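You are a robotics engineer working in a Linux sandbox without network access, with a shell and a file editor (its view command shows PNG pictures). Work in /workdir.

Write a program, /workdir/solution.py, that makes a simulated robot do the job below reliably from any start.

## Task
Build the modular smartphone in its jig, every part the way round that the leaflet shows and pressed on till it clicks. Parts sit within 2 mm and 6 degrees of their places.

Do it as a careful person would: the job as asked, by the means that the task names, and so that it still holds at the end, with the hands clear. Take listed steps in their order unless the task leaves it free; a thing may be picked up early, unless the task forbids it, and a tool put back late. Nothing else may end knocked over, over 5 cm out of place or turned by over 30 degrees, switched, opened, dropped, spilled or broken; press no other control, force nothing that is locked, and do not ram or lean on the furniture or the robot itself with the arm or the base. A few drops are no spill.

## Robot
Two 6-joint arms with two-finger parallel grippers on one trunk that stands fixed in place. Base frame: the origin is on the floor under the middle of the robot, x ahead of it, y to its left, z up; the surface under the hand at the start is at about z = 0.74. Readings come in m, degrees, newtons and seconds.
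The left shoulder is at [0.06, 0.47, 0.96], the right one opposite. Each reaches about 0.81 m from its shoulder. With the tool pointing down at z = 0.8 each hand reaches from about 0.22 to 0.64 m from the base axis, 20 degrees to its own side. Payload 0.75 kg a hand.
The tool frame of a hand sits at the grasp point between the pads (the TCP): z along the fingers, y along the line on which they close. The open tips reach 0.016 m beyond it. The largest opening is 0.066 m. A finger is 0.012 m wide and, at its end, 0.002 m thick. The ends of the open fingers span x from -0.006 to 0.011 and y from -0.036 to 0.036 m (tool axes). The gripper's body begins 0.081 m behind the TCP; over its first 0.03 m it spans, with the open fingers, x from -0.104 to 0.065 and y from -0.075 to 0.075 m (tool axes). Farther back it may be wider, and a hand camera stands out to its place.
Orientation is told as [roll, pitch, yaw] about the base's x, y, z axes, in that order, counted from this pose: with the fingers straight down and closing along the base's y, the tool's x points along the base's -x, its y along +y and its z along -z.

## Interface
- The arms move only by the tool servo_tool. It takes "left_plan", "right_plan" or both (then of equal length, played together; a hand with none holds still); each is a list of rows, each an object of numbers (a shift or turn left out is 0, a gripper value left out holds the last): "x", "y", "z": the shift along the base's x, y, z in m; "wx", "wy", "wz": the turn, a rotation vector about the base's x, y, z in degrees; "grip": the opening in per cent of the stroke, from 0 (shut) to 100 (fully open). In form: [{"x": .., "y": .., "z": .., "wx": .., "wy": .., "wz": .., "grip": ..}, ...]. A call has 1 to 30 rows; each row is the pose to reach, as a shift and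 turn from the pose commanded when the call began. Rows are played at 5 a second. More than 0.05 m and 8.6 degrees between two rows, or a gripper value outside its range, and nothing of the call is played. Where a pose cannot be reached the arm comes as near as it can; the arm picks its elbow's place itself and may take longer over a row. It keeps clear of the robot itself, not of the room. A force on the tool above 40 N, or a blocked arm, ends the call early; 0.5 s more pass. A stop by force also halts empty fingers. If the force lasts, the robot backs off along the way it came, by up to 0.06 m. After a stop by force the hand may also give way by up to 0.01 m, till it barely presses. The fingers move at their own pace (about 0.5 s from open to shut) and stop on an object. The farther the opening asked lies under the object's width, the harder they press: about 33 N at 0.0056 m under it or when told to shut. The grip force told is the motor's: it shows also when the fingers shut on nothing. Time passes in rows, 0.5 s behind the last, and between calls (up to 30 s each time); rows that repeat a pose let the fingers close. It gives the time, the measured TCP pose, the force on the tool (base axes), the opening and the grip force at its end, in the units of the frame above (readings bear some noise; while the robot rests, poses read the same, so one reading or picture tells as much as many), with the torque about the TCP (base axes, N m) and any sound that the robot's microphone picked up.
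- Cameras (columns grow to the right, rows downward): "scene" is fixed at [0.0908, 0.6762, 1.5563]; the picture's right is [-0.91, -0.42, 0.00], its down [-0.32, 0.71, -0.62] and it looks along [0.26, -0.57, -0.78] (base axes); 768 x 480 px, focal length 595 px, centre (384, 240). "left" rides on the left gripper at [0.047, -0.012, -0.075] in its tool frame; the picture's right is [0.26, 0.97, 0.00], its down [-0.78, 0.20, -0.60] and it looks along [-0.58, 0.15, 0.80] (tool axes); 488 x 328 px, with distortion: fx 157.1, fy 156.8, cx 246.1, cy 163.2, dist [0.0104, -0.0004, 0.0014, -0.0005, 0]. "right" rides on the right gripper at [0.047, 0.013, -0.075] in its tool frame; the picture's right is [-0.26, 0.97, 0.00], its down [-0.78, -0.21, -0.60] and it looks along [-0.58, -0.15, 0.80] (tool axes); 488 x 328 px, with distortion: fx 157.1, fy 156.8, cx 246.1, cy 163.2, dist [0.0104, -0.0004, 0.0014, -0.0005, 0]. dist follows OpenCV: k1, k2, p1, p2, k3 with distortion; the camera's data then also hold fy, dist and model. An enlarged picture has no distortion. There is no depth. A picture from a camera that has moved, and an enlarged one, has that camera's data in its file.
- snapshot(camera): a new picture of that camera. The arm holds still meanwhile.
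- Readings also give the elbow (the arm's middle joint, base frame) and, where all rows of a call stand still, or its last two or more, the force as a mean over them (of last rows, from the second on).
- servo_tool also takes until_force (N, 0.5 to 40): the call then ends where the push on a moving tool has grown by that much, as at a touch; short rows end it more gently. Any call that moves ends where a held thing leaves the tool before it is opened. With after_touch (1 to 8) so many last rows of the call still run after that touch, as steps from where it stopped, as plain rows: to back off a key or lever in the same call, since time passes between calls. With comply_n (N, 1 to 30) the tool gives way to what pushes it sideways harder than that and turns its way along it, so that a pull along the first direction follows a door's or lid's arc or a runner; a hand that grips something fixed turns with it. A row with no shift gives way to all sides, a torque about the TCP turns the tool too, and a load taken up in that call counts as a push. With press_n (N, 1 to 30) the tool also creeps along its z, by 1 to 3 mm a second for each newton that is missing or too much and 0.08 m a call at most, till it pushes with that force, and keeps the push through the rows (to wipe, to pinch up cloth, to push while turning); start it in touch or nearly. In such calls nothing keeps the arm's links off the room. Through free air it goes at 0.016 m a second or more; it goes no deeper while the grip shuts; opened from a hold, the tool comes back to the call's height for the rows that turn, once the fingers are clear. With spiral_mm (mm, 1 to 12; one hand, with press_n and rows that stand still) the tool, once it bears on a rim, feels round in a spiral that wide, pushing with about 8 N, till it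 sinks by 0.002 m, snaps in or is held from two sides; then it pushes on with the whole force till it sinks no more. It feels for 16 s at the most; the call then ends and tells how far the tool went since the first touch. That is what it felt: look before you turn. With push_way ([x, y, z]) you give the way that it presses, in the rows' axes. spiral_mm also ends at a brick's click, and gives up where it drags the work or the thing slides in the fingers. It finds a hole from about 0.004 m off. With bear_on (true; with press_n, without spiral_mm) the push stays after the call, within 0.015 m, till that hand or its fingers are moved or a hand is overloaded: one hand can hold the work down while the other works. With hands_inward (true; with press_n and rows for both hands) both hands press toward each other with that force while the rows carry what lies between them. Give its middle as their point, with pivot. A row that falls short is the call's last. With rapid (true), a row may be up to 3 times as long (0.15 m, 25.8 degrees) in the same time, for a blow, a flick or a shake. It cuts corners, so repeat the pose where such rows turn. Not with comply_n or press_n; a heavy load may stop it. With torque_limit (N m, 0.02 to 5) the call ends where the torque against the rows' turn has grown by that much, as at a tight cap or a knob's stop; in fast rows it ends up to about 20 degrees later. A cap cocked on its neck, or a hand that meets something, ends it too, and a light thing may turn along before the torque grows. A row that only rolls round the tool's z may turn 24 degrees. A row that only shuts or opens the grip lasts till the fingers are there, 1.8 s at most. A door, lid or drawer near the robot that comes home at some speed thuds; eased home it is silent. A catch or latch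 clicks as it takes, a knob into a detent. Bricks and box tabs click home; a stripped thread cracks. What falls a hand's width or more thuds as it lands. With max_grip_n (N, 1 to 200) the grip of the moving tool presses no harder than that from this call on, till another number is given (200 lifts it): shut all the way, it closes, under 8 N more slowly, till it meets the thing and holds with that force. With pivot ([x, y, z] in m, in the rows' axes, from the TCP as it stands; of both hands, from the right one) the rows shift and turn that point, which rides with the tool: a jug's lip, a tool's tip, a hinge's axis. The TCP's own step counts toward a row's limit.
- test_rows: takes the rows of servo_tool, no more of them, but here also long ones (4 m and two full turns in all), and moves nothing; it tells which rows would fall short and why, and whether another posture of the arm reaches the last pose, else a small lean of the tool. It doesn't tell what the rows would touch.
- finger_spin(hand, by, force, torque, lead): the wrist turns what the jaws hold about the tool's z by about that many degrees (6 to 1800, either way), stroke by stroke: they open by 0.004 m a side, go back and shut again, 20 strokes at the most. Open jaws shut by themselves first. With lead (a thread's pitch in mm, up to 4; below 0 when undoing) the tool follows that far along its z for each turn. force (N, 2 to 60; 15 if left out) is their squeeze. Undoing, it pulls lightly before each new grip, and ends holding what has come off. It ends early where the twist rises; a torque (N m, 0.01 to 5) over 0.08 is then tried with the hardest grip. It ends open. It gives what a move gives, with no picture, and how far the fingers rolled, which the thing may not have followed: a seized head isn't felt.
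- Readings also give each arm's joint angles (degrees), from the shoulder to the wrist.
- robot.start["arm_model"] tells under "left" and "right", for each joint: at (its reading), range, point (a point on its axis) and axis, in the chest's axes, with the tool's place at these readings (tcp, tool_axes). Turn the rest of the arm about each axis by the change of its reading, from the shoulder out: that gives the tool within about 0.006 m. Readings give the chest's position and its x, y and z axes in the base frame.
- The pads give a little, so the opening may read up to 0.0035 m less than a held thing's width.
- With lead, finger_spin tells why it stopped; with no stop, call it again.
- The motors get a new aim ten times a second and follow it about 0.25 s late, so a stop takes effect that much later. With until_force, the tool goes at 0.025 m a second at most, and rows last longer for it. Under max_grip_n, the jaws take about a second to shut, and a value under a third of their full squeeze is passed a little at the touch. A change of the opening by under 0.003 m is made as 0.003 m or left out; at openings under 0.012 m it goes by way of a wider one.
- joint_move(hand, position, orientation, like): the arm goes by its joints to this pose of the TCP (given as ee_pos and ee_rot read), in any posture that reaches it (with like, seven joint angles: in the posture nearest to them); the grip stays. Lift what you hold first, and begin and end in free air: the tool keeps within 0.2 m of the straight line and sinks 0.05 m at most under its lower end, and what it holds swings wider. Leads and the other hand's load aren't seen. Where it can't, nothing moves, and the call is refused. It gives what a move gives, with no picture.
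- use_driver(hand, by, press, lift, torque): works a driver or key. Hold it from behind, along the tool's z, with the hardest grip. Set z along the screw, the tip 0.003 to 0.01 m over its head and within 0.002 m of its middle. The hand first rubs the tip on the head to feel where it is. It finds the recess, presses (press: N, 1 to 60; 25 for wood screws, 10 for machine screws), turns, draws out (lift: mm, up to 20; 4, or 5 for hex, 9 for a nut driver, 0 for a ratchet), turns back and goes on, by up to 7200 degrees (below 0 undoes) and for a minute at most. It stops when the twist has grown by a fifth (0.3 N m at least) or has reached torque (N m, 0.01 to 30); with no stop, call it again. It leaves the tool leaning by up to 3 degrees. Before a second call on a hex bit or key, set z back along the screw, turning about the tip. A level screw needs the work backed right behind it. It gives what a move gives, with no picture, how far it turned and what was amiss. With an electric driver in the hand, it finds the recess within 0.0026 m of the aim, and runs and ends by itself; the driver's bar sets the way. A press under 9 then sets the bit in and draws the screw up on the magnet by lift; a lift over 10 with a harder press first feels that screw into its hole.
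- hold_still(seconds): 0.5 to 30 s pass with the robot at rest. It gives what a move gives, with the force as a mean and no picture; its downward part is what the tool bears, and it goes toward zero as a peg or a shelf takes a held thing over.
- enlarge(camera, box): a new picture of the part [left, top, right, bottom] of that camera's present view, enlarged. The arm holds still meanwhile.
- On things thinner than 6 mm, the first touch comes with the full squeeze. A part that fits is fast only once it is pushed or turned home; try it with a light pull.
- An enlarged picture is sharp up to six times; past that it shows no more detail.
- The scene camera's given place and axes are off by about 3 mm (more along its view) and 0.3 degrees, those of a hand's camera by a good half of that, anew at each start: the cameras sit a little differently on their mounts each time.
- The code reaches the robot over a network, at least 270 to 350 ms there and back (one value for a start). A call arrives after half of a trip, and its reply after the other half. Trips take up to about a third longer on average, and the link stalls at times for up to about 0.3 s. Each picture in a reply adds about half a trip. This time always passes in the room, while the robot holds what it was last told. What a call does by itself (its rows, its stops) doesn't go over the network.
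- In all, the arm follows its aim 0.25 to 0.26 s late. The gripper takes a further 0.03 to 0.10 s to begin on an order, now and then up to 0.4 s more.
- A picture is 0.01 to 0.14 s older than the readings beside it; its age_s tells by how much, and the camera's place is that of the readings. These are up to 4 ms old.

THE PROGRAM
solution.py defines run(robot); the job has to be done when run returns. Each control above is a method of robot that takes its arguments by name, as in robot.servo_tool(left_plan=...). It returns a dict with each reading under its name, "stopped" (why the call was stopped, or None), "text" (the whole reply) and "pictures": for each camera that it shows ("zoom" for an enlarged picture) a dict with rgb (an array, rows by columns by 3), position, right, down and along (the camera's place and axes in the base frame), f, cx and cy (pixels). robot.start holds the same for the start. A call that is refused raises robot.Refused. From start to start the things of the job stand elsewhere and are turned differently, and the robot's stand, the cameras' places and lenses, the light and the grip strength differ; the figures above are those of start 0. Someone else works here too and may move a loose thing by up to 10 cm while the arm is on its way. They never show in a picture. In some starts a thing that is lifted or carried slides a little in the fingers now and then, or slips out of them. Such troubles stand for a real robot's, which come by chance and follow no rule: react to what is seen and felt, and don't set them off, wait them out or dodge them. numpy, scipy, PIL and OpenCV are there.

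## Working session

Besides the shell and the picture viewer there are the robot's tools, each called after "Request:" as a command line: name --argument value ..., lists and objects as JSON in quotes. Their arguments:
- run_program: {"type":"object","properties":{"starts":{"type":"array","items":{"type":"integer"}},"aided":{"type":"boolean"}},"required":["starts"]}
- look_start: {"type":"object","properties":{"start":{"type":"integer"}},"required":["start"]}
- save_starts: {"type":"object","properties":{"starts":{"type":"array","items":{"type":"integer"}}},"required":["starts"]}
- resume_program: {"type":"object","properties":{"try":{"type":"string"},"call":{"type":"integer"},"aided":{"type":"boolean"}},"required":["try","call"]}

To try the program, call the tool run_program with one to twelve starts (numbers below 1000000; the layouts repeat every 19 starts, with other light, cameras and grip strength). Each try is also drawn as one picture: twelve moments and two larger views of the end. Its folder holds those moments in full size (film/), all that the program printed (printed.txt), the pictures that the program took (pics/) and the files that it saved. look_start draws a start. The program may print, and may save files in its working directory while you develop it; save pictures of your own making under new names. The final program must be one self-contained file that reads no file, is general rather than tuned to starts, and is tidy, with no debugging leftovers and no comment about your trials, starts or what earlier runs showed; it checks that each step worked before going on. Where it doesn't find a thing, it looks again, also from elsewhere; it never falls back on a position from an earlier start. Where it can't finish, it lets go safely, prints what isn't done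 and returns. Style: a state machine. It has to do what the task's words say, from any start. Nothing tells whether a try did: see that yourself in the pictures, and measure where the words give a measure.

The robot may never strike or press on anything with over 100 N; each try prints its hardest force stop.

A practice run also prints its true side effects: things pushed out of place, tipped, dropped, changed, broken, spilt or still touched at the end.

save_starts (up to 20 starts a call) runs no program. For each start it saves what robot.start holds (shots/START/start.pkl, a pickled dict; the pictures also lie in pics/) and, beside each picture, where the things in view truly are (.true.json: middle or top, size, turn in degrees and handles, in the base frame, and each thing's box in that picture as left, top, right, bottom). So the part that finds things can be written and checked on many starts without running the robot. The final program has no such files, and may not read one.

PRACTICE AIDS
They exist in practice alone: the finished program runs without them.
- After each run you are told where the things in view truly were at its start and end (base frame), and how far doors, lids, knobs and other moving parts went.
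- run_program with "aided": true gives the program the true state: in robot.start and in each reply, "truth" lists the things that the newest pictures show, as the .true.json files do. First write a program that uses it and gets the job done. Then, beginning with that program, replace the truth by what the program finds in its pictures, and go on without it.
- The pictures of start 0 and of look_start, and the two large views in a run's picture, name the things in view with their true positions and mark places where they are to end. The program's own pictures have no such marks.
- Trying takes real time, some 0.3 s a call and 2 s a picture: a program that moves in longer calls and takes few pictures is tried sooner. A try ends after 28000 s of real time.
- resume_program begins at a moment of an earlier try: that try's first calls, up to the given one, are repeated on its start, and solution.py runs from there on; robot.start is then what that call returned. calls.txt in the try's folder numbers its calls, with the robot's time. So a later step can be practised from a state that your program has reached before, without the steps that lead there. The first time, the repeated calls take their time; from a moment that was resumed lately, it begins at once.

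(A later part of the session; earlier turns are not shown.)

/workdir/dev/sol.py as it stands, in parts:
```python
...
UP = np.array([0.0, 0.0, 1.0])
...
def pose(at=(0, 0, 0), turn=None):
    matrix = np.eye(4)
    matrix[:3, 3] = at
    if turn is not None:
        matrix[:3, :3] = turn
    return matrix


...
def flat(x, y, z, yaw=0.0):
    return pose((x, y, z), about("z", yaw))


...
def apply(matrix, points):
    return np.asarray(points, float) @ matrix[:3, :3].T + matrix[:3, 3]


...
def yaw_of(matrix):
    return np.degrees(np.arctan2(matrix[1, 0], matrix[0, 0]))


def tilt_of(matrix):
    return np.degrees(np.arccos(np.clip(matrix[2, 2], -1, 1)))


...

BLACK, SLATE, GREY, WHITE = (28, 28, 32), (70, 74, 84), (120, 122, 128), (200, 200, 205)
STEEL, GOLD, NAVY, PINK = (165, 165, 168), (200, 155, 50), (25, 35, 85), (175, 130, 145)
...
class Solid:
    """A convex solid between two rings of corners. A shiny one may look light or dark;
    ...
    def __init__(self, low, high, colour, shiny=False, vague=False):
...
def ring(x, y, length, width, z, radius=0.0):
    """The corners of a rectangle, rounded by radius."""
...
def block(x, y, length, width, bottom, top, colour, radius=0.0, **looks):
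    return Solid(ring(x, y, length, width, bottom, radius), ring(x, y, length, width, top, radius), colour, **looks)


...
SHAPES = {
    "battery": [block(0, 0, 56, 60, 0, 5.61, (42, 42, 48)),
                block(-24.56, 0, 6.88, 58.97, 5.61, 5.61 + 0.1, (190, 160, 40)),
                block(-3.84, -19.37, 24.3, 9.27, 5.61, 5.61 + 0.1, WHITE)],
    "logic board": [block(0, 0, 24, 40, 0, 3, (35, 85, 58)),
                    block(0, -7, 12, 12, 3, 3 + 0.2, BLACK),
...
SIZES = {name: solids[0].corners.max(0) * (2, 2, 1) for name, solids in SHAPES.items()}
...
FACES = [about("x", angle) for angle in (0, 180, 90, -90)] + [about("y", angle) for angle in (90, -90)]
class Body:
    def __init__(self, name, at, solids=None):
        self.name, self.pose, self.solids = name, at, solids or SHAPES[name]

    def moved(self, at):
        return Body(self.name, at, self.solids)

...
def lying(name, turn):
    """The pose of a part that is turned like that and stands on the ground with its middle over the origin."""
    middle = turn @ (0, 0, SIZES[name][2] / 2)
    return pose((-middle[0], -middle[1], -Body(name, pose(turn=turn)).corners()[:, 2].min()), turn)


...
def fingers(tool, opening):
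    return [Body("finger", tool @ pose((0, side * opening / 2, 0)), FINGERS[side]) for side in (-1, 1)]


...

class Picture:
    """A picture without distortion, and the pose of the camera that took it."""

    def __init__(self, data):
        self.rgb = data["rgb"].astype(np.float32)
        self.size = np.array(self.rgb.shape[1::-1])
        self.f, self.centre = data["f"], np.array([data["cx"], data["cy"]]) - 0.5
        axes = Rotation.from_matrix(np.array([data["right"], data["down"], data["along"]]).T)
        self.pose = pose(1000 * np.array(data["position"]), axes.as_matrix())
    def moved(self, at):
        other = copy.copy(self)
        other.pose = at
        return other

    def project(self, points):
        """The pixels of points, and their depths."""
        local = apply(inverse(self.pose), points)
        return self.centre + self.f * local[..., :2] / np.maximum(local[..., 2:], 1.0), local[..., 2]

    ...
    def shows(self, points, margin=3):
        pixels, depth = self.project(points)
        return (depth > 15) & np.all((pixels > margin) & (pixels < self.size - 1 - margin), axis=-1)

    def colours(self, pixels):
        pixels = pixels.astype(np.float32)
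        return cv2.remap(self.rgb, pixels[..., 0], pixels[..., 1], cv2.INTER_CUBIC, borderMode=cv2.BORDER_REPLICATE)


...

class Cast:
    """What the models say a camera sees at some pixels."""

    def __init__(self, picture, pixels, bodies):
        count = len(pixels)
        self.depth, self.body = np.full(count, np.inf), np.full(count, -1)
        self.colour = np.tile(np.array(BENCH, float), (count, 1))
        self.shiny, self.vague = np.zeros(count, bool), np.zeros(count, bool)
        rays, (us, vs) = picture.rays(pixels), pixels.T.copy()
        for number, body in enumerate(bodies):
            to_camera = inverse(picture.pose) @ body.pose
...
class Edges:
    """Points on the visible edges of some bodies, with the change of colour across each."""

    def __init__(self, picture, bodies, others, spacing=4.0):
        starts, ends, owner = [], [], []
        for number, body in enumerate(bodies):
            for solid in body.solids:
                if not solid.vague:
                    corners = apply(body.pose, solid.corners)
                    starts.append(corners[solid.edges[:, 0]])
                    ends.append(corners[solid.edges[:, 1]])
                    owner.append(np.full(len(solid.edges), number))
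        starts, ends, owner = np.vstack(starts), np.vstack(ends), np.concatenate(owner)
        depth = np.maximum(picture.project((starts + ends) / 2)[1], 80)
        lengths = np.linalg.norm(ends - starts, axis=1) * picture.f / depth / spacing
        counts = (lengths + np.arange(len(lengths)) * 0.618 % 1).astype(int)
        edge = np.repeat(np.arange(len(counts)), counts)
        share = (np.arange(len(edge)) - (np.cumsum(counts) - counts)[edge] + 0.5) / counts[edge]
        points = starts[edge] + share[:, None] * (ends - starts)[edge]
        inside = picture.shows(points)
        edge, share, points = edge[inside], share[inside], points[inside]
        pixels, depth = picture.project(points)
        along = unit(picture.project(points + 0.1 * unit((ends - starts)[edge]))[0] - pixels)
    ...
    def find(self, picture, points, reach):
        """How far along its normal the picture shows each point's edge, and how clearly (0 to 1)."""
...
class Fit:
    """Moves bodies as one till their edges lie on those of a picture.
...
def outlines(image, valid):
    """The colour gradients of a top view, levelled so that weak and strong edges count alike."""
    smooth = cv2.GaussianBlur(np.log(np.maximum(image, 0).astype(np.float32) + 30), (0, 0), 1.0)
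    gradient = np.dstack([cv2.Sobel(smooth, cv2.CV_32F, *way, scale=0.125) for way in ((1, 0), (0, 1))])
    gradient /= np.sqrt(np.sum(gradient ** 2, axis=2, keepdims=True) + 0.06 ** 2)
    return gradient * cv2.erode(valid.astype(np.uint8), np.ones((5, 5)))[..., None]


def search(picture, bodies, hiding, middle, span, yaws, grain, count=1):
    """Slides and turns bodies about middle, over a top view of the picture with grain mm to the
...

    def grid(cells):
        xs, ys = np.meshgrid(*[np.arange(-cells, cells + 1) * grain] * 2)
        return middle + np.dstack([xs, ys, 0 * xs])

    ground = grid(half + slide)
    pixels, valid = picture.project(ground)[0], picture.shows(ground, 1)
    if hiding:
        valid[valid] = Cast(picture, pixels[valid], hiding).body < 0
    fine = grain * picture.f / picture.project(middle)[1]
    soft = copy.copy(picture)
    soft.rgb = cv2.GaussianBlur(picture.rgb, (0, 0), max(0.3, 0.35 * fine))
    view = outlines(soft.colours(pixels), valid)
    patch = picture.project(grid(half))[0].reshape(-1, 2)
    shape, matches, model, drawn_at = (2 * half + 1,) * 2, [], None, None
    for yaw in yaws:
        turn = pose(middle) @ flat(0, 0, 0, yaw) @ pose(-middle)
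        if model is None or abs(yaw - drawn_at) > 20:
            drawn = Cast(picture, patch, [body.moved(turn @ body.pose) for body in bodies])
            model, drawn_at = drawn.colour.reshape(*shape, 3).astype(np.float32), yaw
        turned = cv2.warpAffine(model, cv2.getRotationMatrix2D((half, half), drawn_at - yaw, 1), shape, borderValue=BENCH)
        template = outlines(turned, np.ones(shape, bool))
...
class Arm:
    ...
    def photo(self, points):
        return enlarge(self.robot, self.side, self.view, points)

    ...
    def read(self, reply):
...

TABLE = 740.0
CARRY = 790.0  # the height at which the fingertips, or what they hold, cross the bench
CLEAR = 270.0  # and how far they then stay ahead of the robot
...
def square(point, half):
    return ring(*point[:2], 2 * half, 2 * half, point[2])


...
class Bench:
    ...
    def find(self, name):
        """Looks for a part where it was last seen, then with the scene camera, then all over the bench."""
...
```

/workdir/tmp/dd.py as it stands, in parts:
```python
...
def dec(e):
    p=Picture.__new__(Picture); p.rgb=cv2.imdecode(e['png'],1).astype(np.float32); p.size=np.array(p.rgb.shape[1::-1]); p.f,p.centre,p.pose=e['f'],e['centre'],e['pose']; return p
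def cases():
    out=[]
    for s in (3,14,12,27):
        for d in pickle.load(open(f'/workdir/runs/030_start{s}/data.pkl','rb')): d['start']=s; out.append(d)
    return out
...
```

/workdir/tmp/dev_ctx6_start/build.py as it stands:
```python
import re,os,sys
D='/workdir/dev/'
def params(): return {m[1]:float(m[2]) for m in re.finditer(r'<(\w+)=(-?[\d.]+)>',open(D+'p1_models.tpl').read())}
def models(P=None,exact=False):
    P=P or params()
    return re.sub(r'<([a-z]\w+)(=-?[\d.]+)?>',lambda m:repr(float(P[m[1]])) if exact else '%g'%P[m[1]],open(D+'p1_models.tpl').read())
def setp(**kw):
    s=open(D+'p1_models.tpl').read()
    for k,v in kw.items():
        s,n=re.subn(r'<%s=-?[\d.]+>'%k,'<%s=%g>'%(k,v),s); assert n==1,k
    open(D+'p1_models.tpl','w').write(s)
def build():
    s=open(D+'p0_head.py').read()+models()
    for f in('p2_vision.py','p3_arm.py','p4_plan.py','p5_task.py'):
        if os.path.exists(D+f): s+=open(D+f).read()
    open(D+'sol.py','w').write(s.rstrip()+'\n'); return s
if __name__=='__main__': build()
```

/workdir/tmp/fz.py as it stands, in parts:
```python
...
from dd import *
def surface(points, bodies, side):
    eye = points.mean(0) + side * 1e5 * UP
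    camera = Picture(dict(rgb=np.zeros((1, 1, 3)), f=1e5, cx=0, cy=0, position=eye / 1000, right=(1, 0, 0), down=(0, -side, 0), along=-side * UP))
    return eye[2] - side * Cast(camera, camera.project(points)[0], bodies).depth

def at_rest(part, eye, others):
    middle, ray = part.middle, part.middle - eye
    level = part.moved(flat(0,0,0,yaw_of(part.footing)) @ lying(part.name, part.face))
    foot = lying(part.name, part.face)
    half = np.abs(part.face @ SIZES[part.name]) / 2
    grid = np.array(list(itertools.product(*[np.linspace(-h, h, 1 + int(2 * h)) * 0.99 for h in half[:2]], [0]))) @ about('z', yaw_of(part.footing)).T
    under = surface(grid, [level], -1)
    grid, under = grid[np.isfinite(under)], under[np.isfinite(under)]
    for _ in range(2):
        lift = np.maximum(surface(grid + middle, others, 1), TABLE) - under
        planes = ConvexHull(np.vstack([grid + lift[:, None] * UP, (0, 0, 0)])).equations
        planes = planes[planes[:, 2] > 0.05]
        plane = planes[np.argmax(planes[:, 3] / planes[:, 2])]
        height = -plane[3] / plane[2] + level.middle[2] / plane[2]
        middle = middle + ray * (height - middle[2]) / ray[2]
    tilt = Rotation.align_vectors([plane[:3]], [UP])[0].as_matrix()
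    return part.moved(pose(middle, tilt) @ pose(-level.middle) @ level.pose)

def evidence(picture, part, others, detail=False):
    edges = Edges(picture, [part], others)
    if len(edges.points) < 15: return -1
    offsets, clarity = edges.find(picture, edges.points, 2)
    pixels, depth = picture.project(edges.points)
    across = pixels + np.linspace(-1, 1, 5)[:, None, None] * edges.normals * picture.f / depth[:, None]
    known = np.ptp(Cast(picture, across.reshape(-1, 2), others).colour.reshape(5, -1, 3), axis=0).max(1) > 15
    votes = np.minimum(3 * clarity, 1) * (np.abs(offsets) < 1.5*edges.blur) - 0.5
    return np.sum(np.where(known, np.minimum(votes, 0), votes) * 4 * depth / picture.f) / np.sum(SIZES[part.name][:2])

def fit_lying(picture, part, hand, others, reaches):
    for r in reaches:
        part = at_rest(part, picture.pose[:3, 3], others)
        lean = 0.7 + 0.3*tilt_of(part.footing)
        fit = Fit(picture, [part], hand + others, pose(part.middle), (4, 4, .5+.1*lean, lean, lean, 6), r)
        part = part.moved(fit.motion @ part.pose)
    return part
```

View /workdir/tmp/a.png

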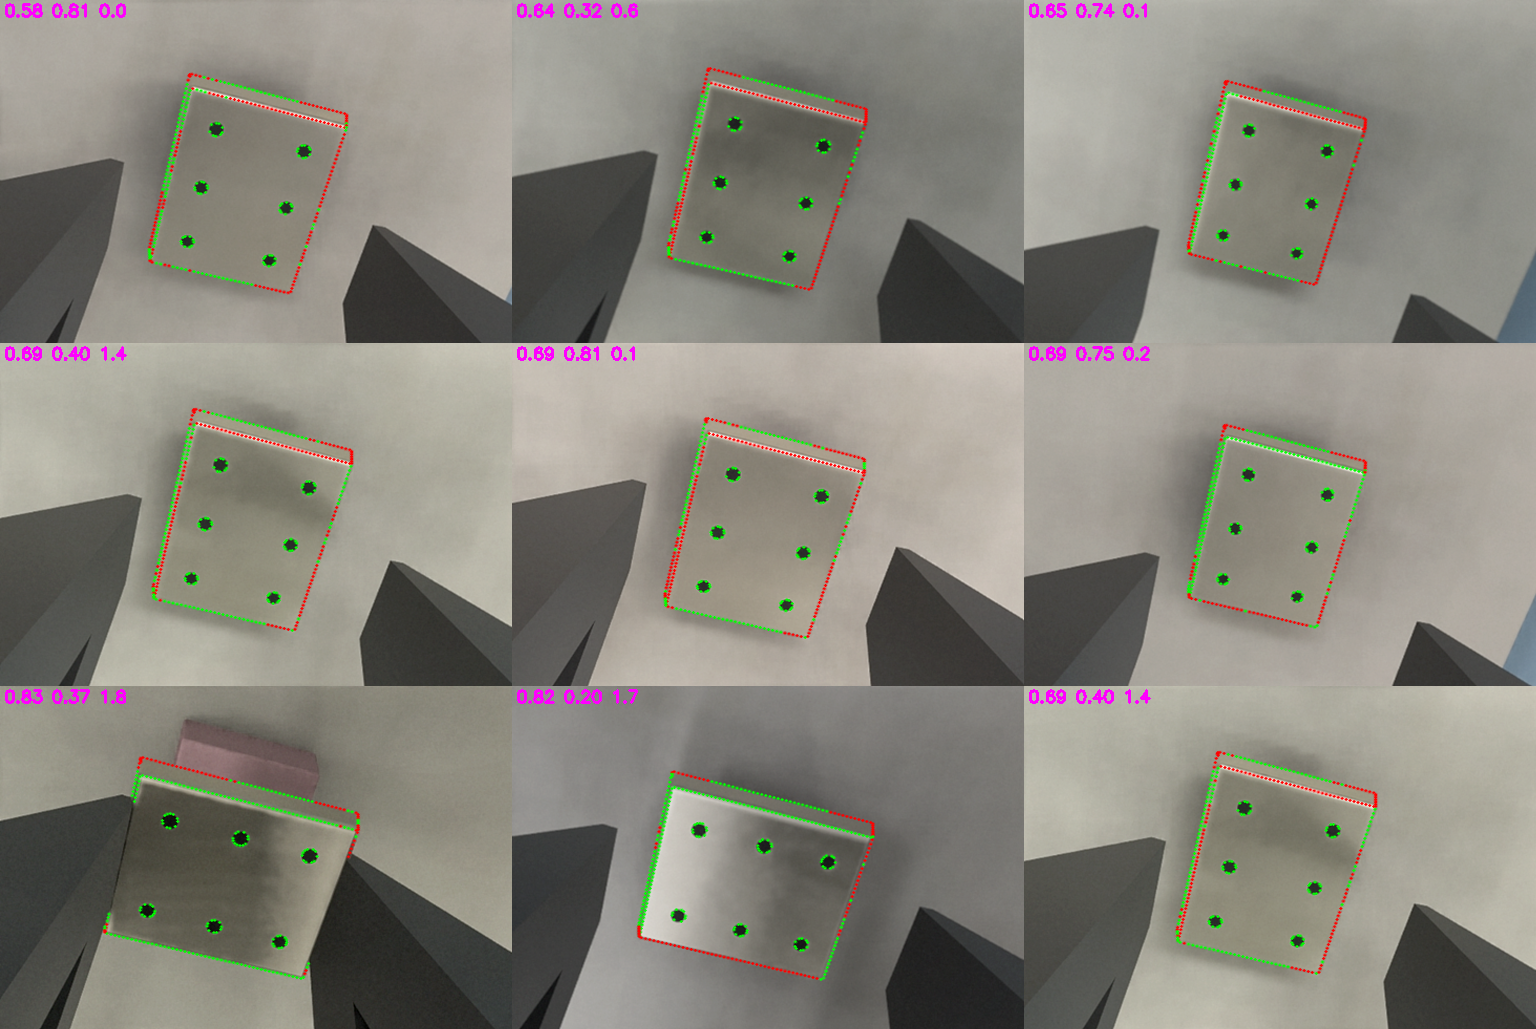

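```bash
cd /workdir; python - <<'E'
import sys; sys.path.insert(0,'/workdir/tmp'); from ed import *
sub('p1_models.tpl','''[block(0, 0, 18, 22, 0, <shih=3.66>, STEEL, shiny=True),''','''[Solid(ring(0, 0, 18, 22, 0), ring(0, 0, 17.4, 21.4, <shih=3.66>), STEEL, shiny=True),''')
E
cd tmp; cat >> fz.py <<'E'

def strange_places(picture, bodies, middle, span, size, count):
    """The places around middle at which a picture differs most from the models of the known things."""
    grain = 0.5
    steps = np.arange(-span, span, grain)
    ground = middle + np.dstack([*np.meshgrid(steps, steps), np.zeros((len(steps),) * 2)])
    pixels = picture.project(ground)[0]
    drawn = Cast(picture, pixels.reshape(-1, 2), bodies)
    model = np.log(drawn.colour.reshape(ground.shape).astype(np.float32) + 30)
    view = np.log(np.maximum(picture.colours(pixels), 0) + 30)
    view = cv2.morphologyEx(view, cv2.MORPH_OPEN, np.ones((4, 4)))
    plain = (cv2.morphologyEx(model, cv2.MORPH_GRADIENT, np.ones((7, 7))).max(2) < 0.05) & picture.shows(ground) & ~drawn.vague.reshape(ground.shape[:2])
    change = np.linalg.norm(cv2.morphologyEx(cv2.GaussianBlur(view, (0, 0), 1), cv2.MORPH_GRADIENT, np.ones((3, 3))), axis=2)
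    strange = np.clip((change - 0.04) / 0.15, 0, 1) * plain
    strange = cv2.GaussianBlur(strange.astype(np.float32), (0, 0), 0.35*size / grain)
    places = []
    for _ in range(count):
        _, top, _, (u, v) = cv2.minMaxLoc(strange)
        places.append((ground[v, u], top))
        cv2.circle(strange, (u, v), int(max(0.7*size, 10) / grain), -1, -1)
    return places

def recognise(picture, name, place, hand, others):
    half = np.linalg.norm(SIZES[name]) / 2; res = []
    for k, face in enumerate(FACES):
        if np.abs(face @ SIZES[name])[2] > 45: continue
        part = Body(name, lying(name, face)); part.pose = pose(place - part.middle) @ part.pose
        for first in range(0, 360, 90) if k == 0 else (0, 180):
            m, = search(picture, [part], hand, place, 6 + half / 2, range(first, first + (90 if k == 0 else 180), 10), max(.3, half / 45))
            q = fit_lying(picture, part.moved(m @ part.pose), hand, others, ((24, 12, 6), (8, 4), (4, 2)))
            res.append((evidence(picture, q, hand + others), k, q))
    return res
E
cat > fz3.py <<'E'
from fz import *
C=cases(); 
for i,d in enumerate(C):
    name=d['name']; c=1e3*np.array(d['truth']['centre']); 
    if c[2]>790: continue
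    others=[Body(n,T) for n,T in d['things'].items()]; hand=fingers(d['tool'],66); half=np.hypot(*SIZES[name][:2])/2
    p=dec(d['over']); pl=strange_places(p,hand+others,d['point'],70,min(2*half,40),8)
    eye=p.pose[:3,3]; cc=eye+(c-eye)*(752-eye[2])/(c[2]-eye[2]); ds=[np.linalg.norm(x-cc) for x,_ in pl]; k=int(np.argmin(ds))
    print(i,name[:6],'rank',k,'d %.0f'%ds[k],'of %.0f'%half,'s %.3f'%pl[k][1],'off %.0f'%np.linalg.norm(cc-d['point']),end=' | ' if i%2==0 else '\n')
E
python fz3.py
```

```text
0 vibrat rank 1 d 115 of 8 s 0.440 off 76 | 1 vibrat rank 0 d 2 of 8 s 0.549 off 14
2 silver rank 0 d 8 of 11 s 0.378 off 14 | 3 silver rank 1 d 6 of 11 s 0.387 off 15
4 flex s rank 4 d 4 of 50 s 0.142 off 60 | 5 flex s rank 4 d 11 of 50 s 0.235 off 8
6 logic  rank 0 d 2 of 23 s 0.405 off 23 | 7 logic  rank 0 d 2 of 23 s 0.423 off 20
8 socket rank 2 d 4 of 16 s 0.321 off 67 | 9 socket rank 3 d 9 of 16 s 0.233 off 15
10 card r rank 6 d 67 of 13 s 0.156 off 88 | 11 card r rank 7 d 6 of 13 s 0.374 off 10
12 speake rank 4 d 10 of 17 s 0.206 off 18 | 13 speake rank 2 d 11 of 17 s 0.269 off 16
14 chip s rank 0 d 1 of 14 s 0.299 off 16 | 15 chip s rank 0 d 2 of 14 s 0.247 off 21
16 earpie rank 3 d 2 of 9 s 0.485 off 21 | 17 earpie rank 0 d 3 of 9 s 0.479 off 26
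18 gold c rank 0 d 3 of 8 s 0.470 off 18 | 19 gold c rank 1 d 3 of 8 s 0.547 off 17
22 earpie rank 0 d 4 of 9 s 0.395 off 37 | 23 earpie rank 0 d 5 of 9 s 0.384 off 17
24 lens b rank 1 d 3 of 22 s 0.226 off 46 | 25 lens b rank 4 d 6 of 22 s 0.252 off 24
26 chip s rank 6 d 10 of 14 s 0.181 off 22 | 27 chip s rank 4 d 8 of 14 s 0.330 off 34
28 card r rank 0 d 5 of 13 s 0.288 off 30 | 29 card r rank 0 d 4 of 13 s 0.269 off 23
30 gold c rank 0 d 3 of 8 s 0.465 off 13 | 31 gold c rank 0 d 1 of 8 s 0.531 off 10
32 red ca rank 0 d 12 of 6 s 0.803 off 51 | 33 red ca rank 0 d 11 of 6 s 0.757 off 11
34 speake rank 0 d 6 of 17 s 0.424 off 55 | 35 speake rank 0 d 3 of 17 s 0.391 off 7
36 logic  rank 0 d 8 of 23 s 0.329 off 10 | 37 logic  rank 0 d 8 of 23 s 0.376 off 17
38 headph rank 1 d 5 of 8 s 0.596 off 67 | 39 headph rank 0 d 5 of 8 s 0.484 off 12
40 flex s rank 3 d 12 of 50 s 0.255 off 64 | 41 flex s rank 0 d 14 of 50 s 0.252 off 12
42 socket rank 0 d 2 of 16 s 0.368 off 20 | 43 socket rank 1 d 3 of 16 s 0.363 off 15
44 silver rank 0 d 7 of 11 s 0.343 off 58 | 45 silver rank 0 d 4 of 11 s 0.358 off 11
46 speake rank 1 d 5 of 17 s 0.261 off 11 | 47 speake rank 1 d 6 of 17 s 0.246 off 21
48 socket rank 1 d 2 of 16 s 0.344 off 73 | 49 socket rank 2 d 9 of 16 s 0.276 off 16
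50 chip s rank 0 d 7 of 14 s 0.326 off 11 | 51 chip s rank 0 d 2 of 14 s 0.388 off 17
52 card r rank 0 d 3 of 13 s 0.391 off 36 | 53 card r rank 0 d 4 of 13 s 0.451 off 24
54 earpie rank 2 d 6 of 9 s 0.424 off 44 | 55 earpie rank 1 d 6 of 9 s 0.452 off 18
56 logic  rank 0 d 5 of 23 s 0.437 off 32 | 57 logic  rank 0 d 8 of 23 s 0.393 off 21
58 speake rank 0 d 11 of 17 s 0.407 off 19 | 59 speake rank 0 d 10 of 17 s 0.376 off 14
60 logic  rank 3 d 14 of 23 s 0.128 off 42 | 61 logic  rank 5 d 13 of 23 s 0.135 off 10
62 vibrat rank 2 d 3 of 8 s 0.255 off 4 | 63 vibrat rank 5 d 4 of 8 s 0.239 off 8
64 flex s rank 1 d 12 of 50 s 0.237 off 50 | 65 flex s rank 1 d 11 of 50 s 0.238 off 20
```

```bash
cd /workdir/tmp; cat >> fz.py <<'E'

def strange_places(picture, name, bodies, middle, span, count, W=1):
    grain, size = 0.5, min(np.hypot(*SIZES[name][:2]), 40)
    steps = np.arange(-span, span, grain)
    ground = middle + np.dstack([*np.meshgrid(steps, steps), np.zeros((len(steps),) * 2)])
    pixels = picture.project(ground)[0]
    drawn = Cast(picture, pixels.reshape(-1, 2), bodies)
    model = np.log(drawn.colour.reshape(ground.shape).astype(np.float32) + 30)
    view = cv2.morphologyEx(np.log(np.maximum(picture.colours(pixels), 0) + 30), cv2.MORPH_OPEN, np.ones((5, 5)))
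    view = cv2.GaussianBlur(view - np.median(view - model, axis=(0, 1)), (0, 0), 1)
    plain = (cv2.morphologyEx(model, cv2.MORPH_GRADIENT, np.ones((7, 7))).max(2) < 0.05)
    edged = np.clip(np.linalg.norm(cv2.morphologyEx(view, cv2.MORPH_GRADIENT, np.ones((3, 3))), axis=2) / 0.15 - 0.3, 0, 1)
    def unlike(colour):
        change = view - colour
        return np.linalg.norm(change - 0.6 * change.mean(2, keepdims=True), axis=2)
    own = np.min([unlike(np.log(solid.colour + 30)) for solid in SHAPES[name][:2]], axis=0)
    tinted = np.clip((unlike(model) - own) / 0.25, -0.5, 1)
    strange = (edged * plain * (1 + np.minimum(tinted,0)) + W * np.maximum(tinted,0) * (0.3+0.7*plain)) * picture.shows(ground) * ~drawn.vague.reshape(plain.shape)
    strange = cv2.GaussianBlur(strange.astype(np.float32), (0, 0), 0.3 * size / grain)
    places = []
    for _ in range(count):
        _, top, _, (u, v) = cv2.minMaxLoc(strange)
        places.append((ground[v, u], top))
        cv2.circle(strange, (u, v), int(max(0.7*size, 10) / grain), -1, -1)
    return places
E
cat > fz3.py <<'E'
from fz import *
C=cases(); R={W:[] for W in (0,1,2)}
for i,d in enumerate(C):
    name=d['name']; c=1e3*np.array(d['truth']['centre']); 
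    if c[2]>790 or i in(0,10): continue
    others=[Body(n,T) for n,T in d['things'].items()]; hand=fingers(d['tool'],66); half=np.hypot(*SIZES[name][:2])/2
    p=dec(d['over'])
    for W in R:
        pl=strange_places(p,name,hand+others,d['point'],70,8,W)
        eye=p.pose[:3,3]; cc=eye+(c-eye)*(752-eye[2])/(c[2]-eye[2]); ds=np.array([np.linalg.norm(x-cc) for x,_ in pl]); ok=ds<5+half/2; k=int(np.argmax(ok)) if ok.any() else 9
        R[W].append((i,k,round(ds[min(k,7)])))
for W in R: print(W,np.bincount([r[1] for r in R[W]]),np.mean([r[2] for r in R[W] if r[1]<9]),[r for r in R[W] if r[1]>1])
E
python fz3.py
```

```text
0 [40  9  4  5  1  1  0  0  0  2] 6.666666666666667 [(4, 4, 9), (5, 3, 4), (8, 9, 93), (11, 5, 4), (16, 2, 3), (25, 3, 5), (26, 3, 7), (27, 3, 8), (32, 9, 55), (40, 2, 16), (49, 3, 10), (54, 2, 7), (55, 2, 7)]
1 [49  2  5  3  3] 5.435483870967742 [(2, 4, 7), (4, 3, 16), (5, 4, 1), (11, 3, 4), (14, 2, 1), (15, 2, 1), (16, 3, 2), (25, 2, 6), (40, 2, 17), (54, 2, 5), (55, 4, 6)]
2 [44  6  3  3  6] 5.338709677419355 [(3, 4, 4), (4, 3, 15), (5, 4, 2), (11, 4, 4), (14, 4, 1), (15, 4, 1), (16, 3, 2), (25, 2, 6), (40, 2, 17), (50, 2, 9), (54, 3, 5), (55, 4, 6)]
```

```bash
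cd /workdir/tmp; cat > fz4.py <<'E'
from fz import *
C=cases(); OUT={}
for i in range(int(sys.argv[1]),len(C),2):
    d=C[i]; name=d['name']; c=1e3*np.array(d['truth']['centre']); t0=time.time()
    if c[2]>790 or i in(0,10): continue
    others=[Body(n,T) for n,T in d['things'].items()]; hand=fingers(d['tool'],66); half=np.linalg.norm(SIZES[name])/2
    res=[]
    for place,s in strange_places(dec(d['over']),name,hand+others,d['point'],70,5):
        p=photo(d,square(place,half*1.3+6)); res+=[(e,k,q.pose,place,np.linalg.norm((q.middle-c+d.get('o',0))[:2])<14) for e,k,q in recognise(p,name,place,hand,others)]
    OUT[i]=res; tr=[r for r in res if r[4]]; fa=[r for r in res if not r[4]]; b=max(tr,key=lambda r:r[0],default=None)
    print(i,name,d['truth'].get('tilt'),'-> %.0f e %.2f'%(tilt_of(b[2]),b[0]) if b else None,'other face %.2f'%max([r[0] for r in tr if abs(tilt_of(r[2])-tilt_of(b[2]))>45],default=-9),'false %.2f'%max([r[0] for r in fa],default=-9),'%.0fs'%(time.time()-t0),flush=True)
    pickle.dump(OUT,open(f'fz4_{sys.argv[1]}.pkl','wb'))
E
export OMP_NUM_THREADS=1 OPENBLAS_NUM_THREADS=1; (python fz4.py 0 > o0.txt 2>&1 & python fz4.py 1 > o1.txt 2>&1; wait); paste -d'|' o0.txt o1.txt | cut -c1-170
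```

```text
2 silver camera 180 -> 180 e 1.11 other face -0.18 false 0.02 15s|1 vibration module 90 -> 90 e 1.09 other face 0.01 false -0.38 12s
4 flex strip 90 -> 89 e 0.39 other face 0.22 false 0.12 13s|3 silver camera 180 -> 180 e 1.19 other face -0.36 false 0.07 15s
6 logic board 0 -> 0 e 3.38 other face 0.99 false -0.14 19s|5 flex strip 90 -> 89 e 0.37 other face -0.14 false -0.05 16s
8 socket board 172 -> 169 e 0.76 other face 0.33 false 0.04 19s|7 logic board 0 -> 0 e 3.61 other face 0.98 false -0.01 17s
12 speaker 34 -> 18 e 0.47 other face 0.15 false 0.18 15s|9 socket board 172 -> 173 e 1.27 other face -0.20 false -0.14 18s
14 chip shield 25 -> 25 e 1.44 other face 0.19 false 0.43 16s|11 card reader 90 -> 89 e 1.28 other face -0.38 false 0.43 16s
16 earpiece 0 -> 0 e 3.25 other face 1.74 false 1.71 15s|13 speaker 34 -> 23 e 0.25 other face 0.17 false 0.00 17s
18 gold camera 180 -> 180 e 1.40 other face 0.14 false 0.61 12s|15 chip shield 25 -> 25 e 1.82 other face 0.14 false 0.00 15s
22 earpiece 180 -> 180 e 1.14 other face 0.42 false 0.04 16s|17 earpiece 0 -> 0 e 3.26 other face 2.20 false 0.10 15s
24 lens bezel 90 -> 91 e 0.99 other face -0.25 false 0.09 15s|19 gold camera 180 -> 180 e 1.17 other face 0.13 false 0.36 13s
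26 chip shield 0 -> 180 e 0.15 other face -0.10 false 0.43 18s|23 earpiece 180 -> 180 e 1.21 other face 1.08 false -0.19 16s
28 card reader 180 -> 0 e 0.83 other face 0.75 false -0.05 16s|25 lens bezel 90 -> 90 e 1.06 other face -0.05 false 0.24 16s
30 gold camera 180 -> 180 e 1.23 other face 0.06 false 0.01 13s|27 chip shield 0 -> 0 e 1.41 other face 0.68 false 0.48 17s
32 red camera 90 -> 90 e 1.11 other face -0.39 false -0.21 11s|29 card reader 180 -> 0 e 0.55 other face 0.13 false -0.08 15s
34 speaker 15 -> 16 e 2.05 other face 1.01 false 0.07 16s|31 gold camera 180 -> 180 e 1.22 other face 0.10 false -0.07 13s
36 logic board 0 -> 0 e 2.86 other face 0.91 false 0.33 16s|33 red camera 90 -> 90 e 0.76 other face -0.12 false -0.02 11s
38 headphone module 90 -> 90 e 1.22 other face -0.09 false -0.24 11s|35 speaker 15 -> 15 e 2.52 other face 1.53 false -0.26 15s
40 flex strip 177 -> 178 e 1.10 other face 0.24 false -0.17 10s|37 logic board 0 -> 0 e 2.90 other face 0.81 false -0.25 16s
42 socket board 0 -> 0 e 2.64 other face 0.60 false -0.47 15s|39 headphone module 90 -> 90 e 1.43 other face 0.20 false 0.49 11s
44 silver camera 180 -> 180 e 0.71 other face 0.25 false 1.36 12s|41 flex strip 177 -> 178 e 1.22 other face 0.58 false 0.04 10s
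46 speaker 180 -> 180 e 1.09 other face 0.55 false -0.10 15s|43 socket board 0 -> 0 e 2.74 other face 1.00 false 0.45 14s
48 socket board 172 -> 174 e 0.78 other face -0.49 false -0.23 15s|45 silver camera 180 -> 179 e 1.33 other face 0.21 false 0.50 12s
50 chip shield 0 -> 0 e 1.55 other face 0.49 false -0.11 13s|47 speaker 180 -> 180 e 1.60 other face 0.79 false -0.10 12s
52 card reader 0 -> 0 e 1.49 other face 0.49 false 0.09 15s|49 socket board 172 -> 172 e 0.99 other face -0.74 false 0.90 15s
54 earpiece 0 -> 0 e 2.99 other face 1.45 false 0.76 13s|51 chip shield 0 -> 0 e 1.35 other face 0.61 false -0.14 15s
56 logic board 8 -> 8 e 3.68 other face 0.10 false 1.15 14s|53 card reader 0 -> 0 e 1.48 other face 0.40 false -0.09 14s
58 speaker 34 -> 37 e 2.00 other face 0.92 false 0.65 14s|55 earpiece 0 -> 0 e 3.28 other face 1.36 false 0.32 13s
60 logic board 170 -> 171 e 0.41 other face -0.82 false -0.21 14s|57 logic board 8 -> 8 e 3.25 other face 0.44 false 0.34 14s
62 vibration module 180 -> 180 e 1.05 other face 0.54 false -9.00 12s|59 speaker 34 -> 36 e 2.23 other face 1.63 false 0.09 14s
64 flex strip 13 -> 14 e 1.03 other face 0.01 false 0.09 13s|61 logic board 170 -> 170 e 0.79 other face -0.51 false -0.22 18s
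|63 vibration module 180 -> 180 e 1.19 other face 0.68 false -9.00 12s
|65 flex strip 13 -> 13 e 0.97 other face 0.01 false -0.08 10s
```

```bash
cd /workdir; python - <<'E'
import sys; sys.path.insert(0,'/workdir/tmp'); from ed import *
s=open('/workdir/dev/p2_vision.py').read()
s=s.replace('''class Cast:
    """What the models say a camera sees at some pixels."""
''','''def tone(colours):
    return np.log(np.maximum(colours, 0).astype(np.float32) + 30)


def unlike(first, second):
    """How different two tones are. Brightness counts less than hue."""
    change = first - second
    return np.linalg.norm(change - 0.6 * change.mean(-1, keepdims=True), axis=-1)


def ground_grid(middle, cells, grain):
    xs, ys = np.meshgrid(*[np.arange(-cells, cells + 1) * grain] * 2)
    return middle + np.dstack([xs, ys, 0 * xs])


class Cast:
    """What the models say a camera sees at some pixels."""
''')
s=s.replace("cv2.GaussianBlur(np.log(np.maximum(image, 0).astype(np.float32) + 30), (0, 0), 1.0)","cv2.GaussianBlur(tone(image), (0, 0), 1.0)")
s=s.replace('''
    def grid(cells):
        xs, ys = np.meshgrid(*[np.arange(-cells, cells + 1) * grain] * 2)
        return middle + np.dstack([xs, ys, 0 * xs])

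    ground = grid(half + slide)
''','''    ground = ground_grid(middle, half + slide, grain)
''').replace("picture.project(grid(half))","picture.project(ground_grid(middle, half, grain))")
s+='''

def surface(points, bodies, side):
    """The height of some bodies over each point, seen from above (side 1) or from below (-1)."""
    eye = points.mean(0) + side * 1e5 * UP
    camera = Picture(dict(rgb=np.zeros((1, 1, 3)), f=1e5, cx=0, cy=0, position=eye / 1000, right=(1, 0, 0), down=(0, -side, 0), along=-side * UP))
    return eye[2] - side * Cast(camera, camera.project(points)[0], bodies).depth


def at_rest(part, eye, others):
    """Moves a part along the line of sight and lets it lean, so that it rests on what is under it."""
    middle, ray, heading = part.middle, part.middle - eye, flat(0, 0, 0, yaw_of(part.footing))
    level = part.moved(heading @ lying(part.name, part.face))
    halves = np.abs(part.face @ SIZES[part.name])[:2] / 2 - 0.4
    grid = apply(heading, list(itertools.product(*[np.linspace(-half, half, 2 + int(2 * half)) for half in halves], [0])))
    under = surface(grid, [level], -1)
    grid, under = grid[np.isfinite(under)], under[np.isfinite(under)]
    for _ in range(2):
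        lifts = np.maximum(surface(grid + middle, others, 1), TABLE) - under
        planes = ConvexHull(np.vstack([grid + lifts[:, None] * UP, (0, 0, 0)])).equations
        plane = max(planes[planes[:, 2] > 0.05], key=lambda plane: plane[3] / plane[2])
        middle = middle + ray * ((level.middle[2] - plane[3]) / plane[2] - middle[2]) / ray[2]
    lean = Rotation.align_vectors([plane[:3]], [UP])[0].as_matrix()
    return part.moved(pose(middle, lean) @ pose(-level.middle) @ level.pose)


def resting_doubt(part):
    """How far a part that rests on something may be off; the more it leans, the less sure is its lean."""
    lean = 0.7 + 0.3 * tilt_of(part.footing)
    return 4, 4, 0.7 + 0.1 * lean, lean, lean, 6


def evidence(picture, part, others):
    """How much better a picture agrees with the models if a part is among them. Edges that are found
    count for it, unless the other things have one there too; those that are missing count against it.
    The colours count likewise. A plain part in full view gets about 1.5."""
    edges, (length, width, _) = Edges(picture, [part], others), SIZES[part.name]
    if len(edges.points) < 15:
        return -1.0
    scale = picture.f / picture.project(part.middle)[1]
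    offsets, clarity = edges.find(picture, edges.points, 2)
    across = picture.project(edges.points)[0] + np.linspace(-scale, scale, 5)[:, None, None] * edges.normals
    known = np.ptp(Cast(picture, across.reshape(-1, 2), others).colour.reshape(5, -1, 3), axis=0).max(1) > 15
    votes = np.minimum(3 * clarity, 1) * (np.abs(offsets) < 1.5 * edges.blur) - 0.5
    pixels = np.dstack(np.meshgrid(*[np.arange(2.0, size, SPACING) for size in picture.size]))
    view, pixels = tone(picture.colours(pixels)).reshape(-1, 3), pixels.reshape(-1, 2)
    drawn, bare = Cast(picture, pixels, [part] + others), Cast(picture, pixels, others)
    view -= np.median(view - tone(drawn.colour), axis=0)
    gains = np.clip(4 * (unlike(view, tone(bare.colour)) - unlike(view, tone(drawn.colour))), -1, 1) * ~drawn.shiny
    step = SPACING / scale
    return np.sum(votes * ~(known & (votes > 0))) * step / (length + width) + 0.5 * np.sum(gains) * step ** 2 / (length * width)


def odd_places(picture, name, bodies, middle, span, count):
    """The places around middle at which a picture has edges that the known things lack, or a part's colours."""
    grain, size = 0.5, min(np.hypot(*SIZES[name][:2]), 40)
    ground = ground_grid(middle, int(span / grain), grain)
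    pixels = picture.project(ground)[0]
    drawn = Cast(picture, pixels.reshape(-1, 2), bodies)
    model = tone(drawn.colour.reshape(ground.shape))
    view = cv2.morphologyEx(tone(picture.colours(pixels)), cv2.MORPH_OPEN, np.ones((5, 5)))
    view = cv2.GaussianBlur(view - np.median(view - model, axis=(0, 1)), (0, 0), 1)
    plain = cv2.morphologyEx(model, cv2.MORPH_GRADIENT, np.ones((7, 7))).max(2) < 0.05
    edged = np.clip(np.linalg.norm(cv2.morphologyEx(view, cv2.MORPH_GRADIENT, np.ones((3, 3))), axis=2) / 0.15 - 0.3, 0, 1)
    tinted = np.clip(4 * (unlike(view, model) - np.min([unlike(view, tone(solid.colour)) for solid in SHAPES[name][:2]], axis=0)), -0.5, 1)
    odd = edged * plain * (1 + np.minimum(tinted, 0)) + np.maximum(tinted, 0) * (0.3 + 0.7 * plain)
    odd = cv2.GaussianBlur((odd * picture.shows(ground) * ~drawn.vague.reshape(odd.shape)).astype(np.float32), (0, 0), 0.3 * size / grain)
    for _ in range(count):
        _, top, _, (u, v) = cv2.minMaxLoc(odd)
        if top > 0.04:
            yield ground[v, u]
        cv2.circle(odd, (u, v), int(max(0.7 * size, 10) / grain), -1, -1)


def sightings(picture, name, place, hand, others):
    """Fits a part near a place, on each of its faces and each way round. Yields the evidence and the part."""
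    half = np.linalg.norm(SIZES[name]) / 2
    for face, first in itertools.product(FACES, range(0, 360, 90)):
        if abs(face[2] @ SIZES[name]) > 45:
            continue
        part = Body(name, pose(place, face) @ pose(-SIZES[name][2] / 2 * UP))
        motion, = search(picture, [part], hand, place, 6 + 0.7 * half, range(first, first + 90, 10), max(0.3, half / 45))
        for reaches in ((24, 12, 6), (8, 4), (4, 2)):
            part = at_rest(part.moved(motion @ part.pose), picture.pose[:3, 3], others)
            motion = Fit(picture, [part], hand + others, pose(part.middle), resting_doubt(part), reaches).motion
        part = part.moved(motion @ part.pose)
        yield evidence(picture, part, hand + others), part
'''
s=s.replace("def __init__(self, picture, bodies, others, spacing=4.0):","def __init__(self, picture, bodies, others):").replace("/ depth / spacing","/ depth / SPACING")
s=s.replace('''class Picture:''','''SPACING = 4.0  # pixels between the points at which a model is compared with a picture


class Picture:''')
open('/workdir/dev/p2_vision.py','w').write(s)
sub(P,'TABLE = 740.0\n','')
sub('p1_models.tpl','BLACK, SLATE, GREY, WHITE =','TABLE = 740.0\nBLACK, SLATE, GREY, WHITE =')
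E
grep -n "spacing" dev/*.py | grep -v sol.py; cd tmp; cat > fz4.py <<'E'
from dd import *
C=cases(); OUT={}
for i in (range(int(sys.argv[1]),len(C),2) if len(sys.argv)==2 else map(int,sys.argv[2:])):
    d=C[i]; name=d['name']; c=1e3*np.array(d['truth']['centre']); t0=time.time()
    if c[2]>790 or i in(0,10): continue
    others=[Body(n,T) for n,T in d['things'].items()]; hand=fingers(d['tool'],66); half=np.linalg.norm(SIZES[name])/2
    res=[]
    for place in odd_places(dec(d['over']),name,hand+others,d['point'],70,5):
        p=photo(d,square(place,half*1.4+6)); res+=[(e,0,q.pose,place,np.linalg.norm((q.middle-c)[:2])<14) for e,q in sightings(p,name,place,hand,others)]
    OUT[i]=res; tr=[r for r in res if r[4]]; fa=[r for r in res if not r[4]]; b=max(tr,key=lambda r:r[0],default=None)
    print(i,name[:8],d['truth'].get('tilt'),'-> %.0f e %.2f'%(tilt_of(b[2]),b[0]) if b else None,'other %.2f'%max([r[0] for r in tr if abs(tilt_of(r[2])-tilt_of(b[2]))>45],default=-9),'false %.2f'%max([r[0] for r in fa],default=-9),'%.0fs'%(time.time()-t0),flush=True)
    pickle.dump(OUT,open(f'fz4_{sys.argv[1]}.pkl','wb'))
E
python ../dev/build.py; export OMP_NUM_THREADS=1 OPENBLAS_NUM_THREADS=1; (python fz4.py 0 > o0.txt 2>&1 & sleep 2; python fz4.py 1 > o1.txt 2>&1; wait); paste -d'|' o0.txt o1.txt | cut -c1-170
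```

```text
Still running in the background as job /tmp/bash_jobs.1000/860430308c23 (pid 8356).
```

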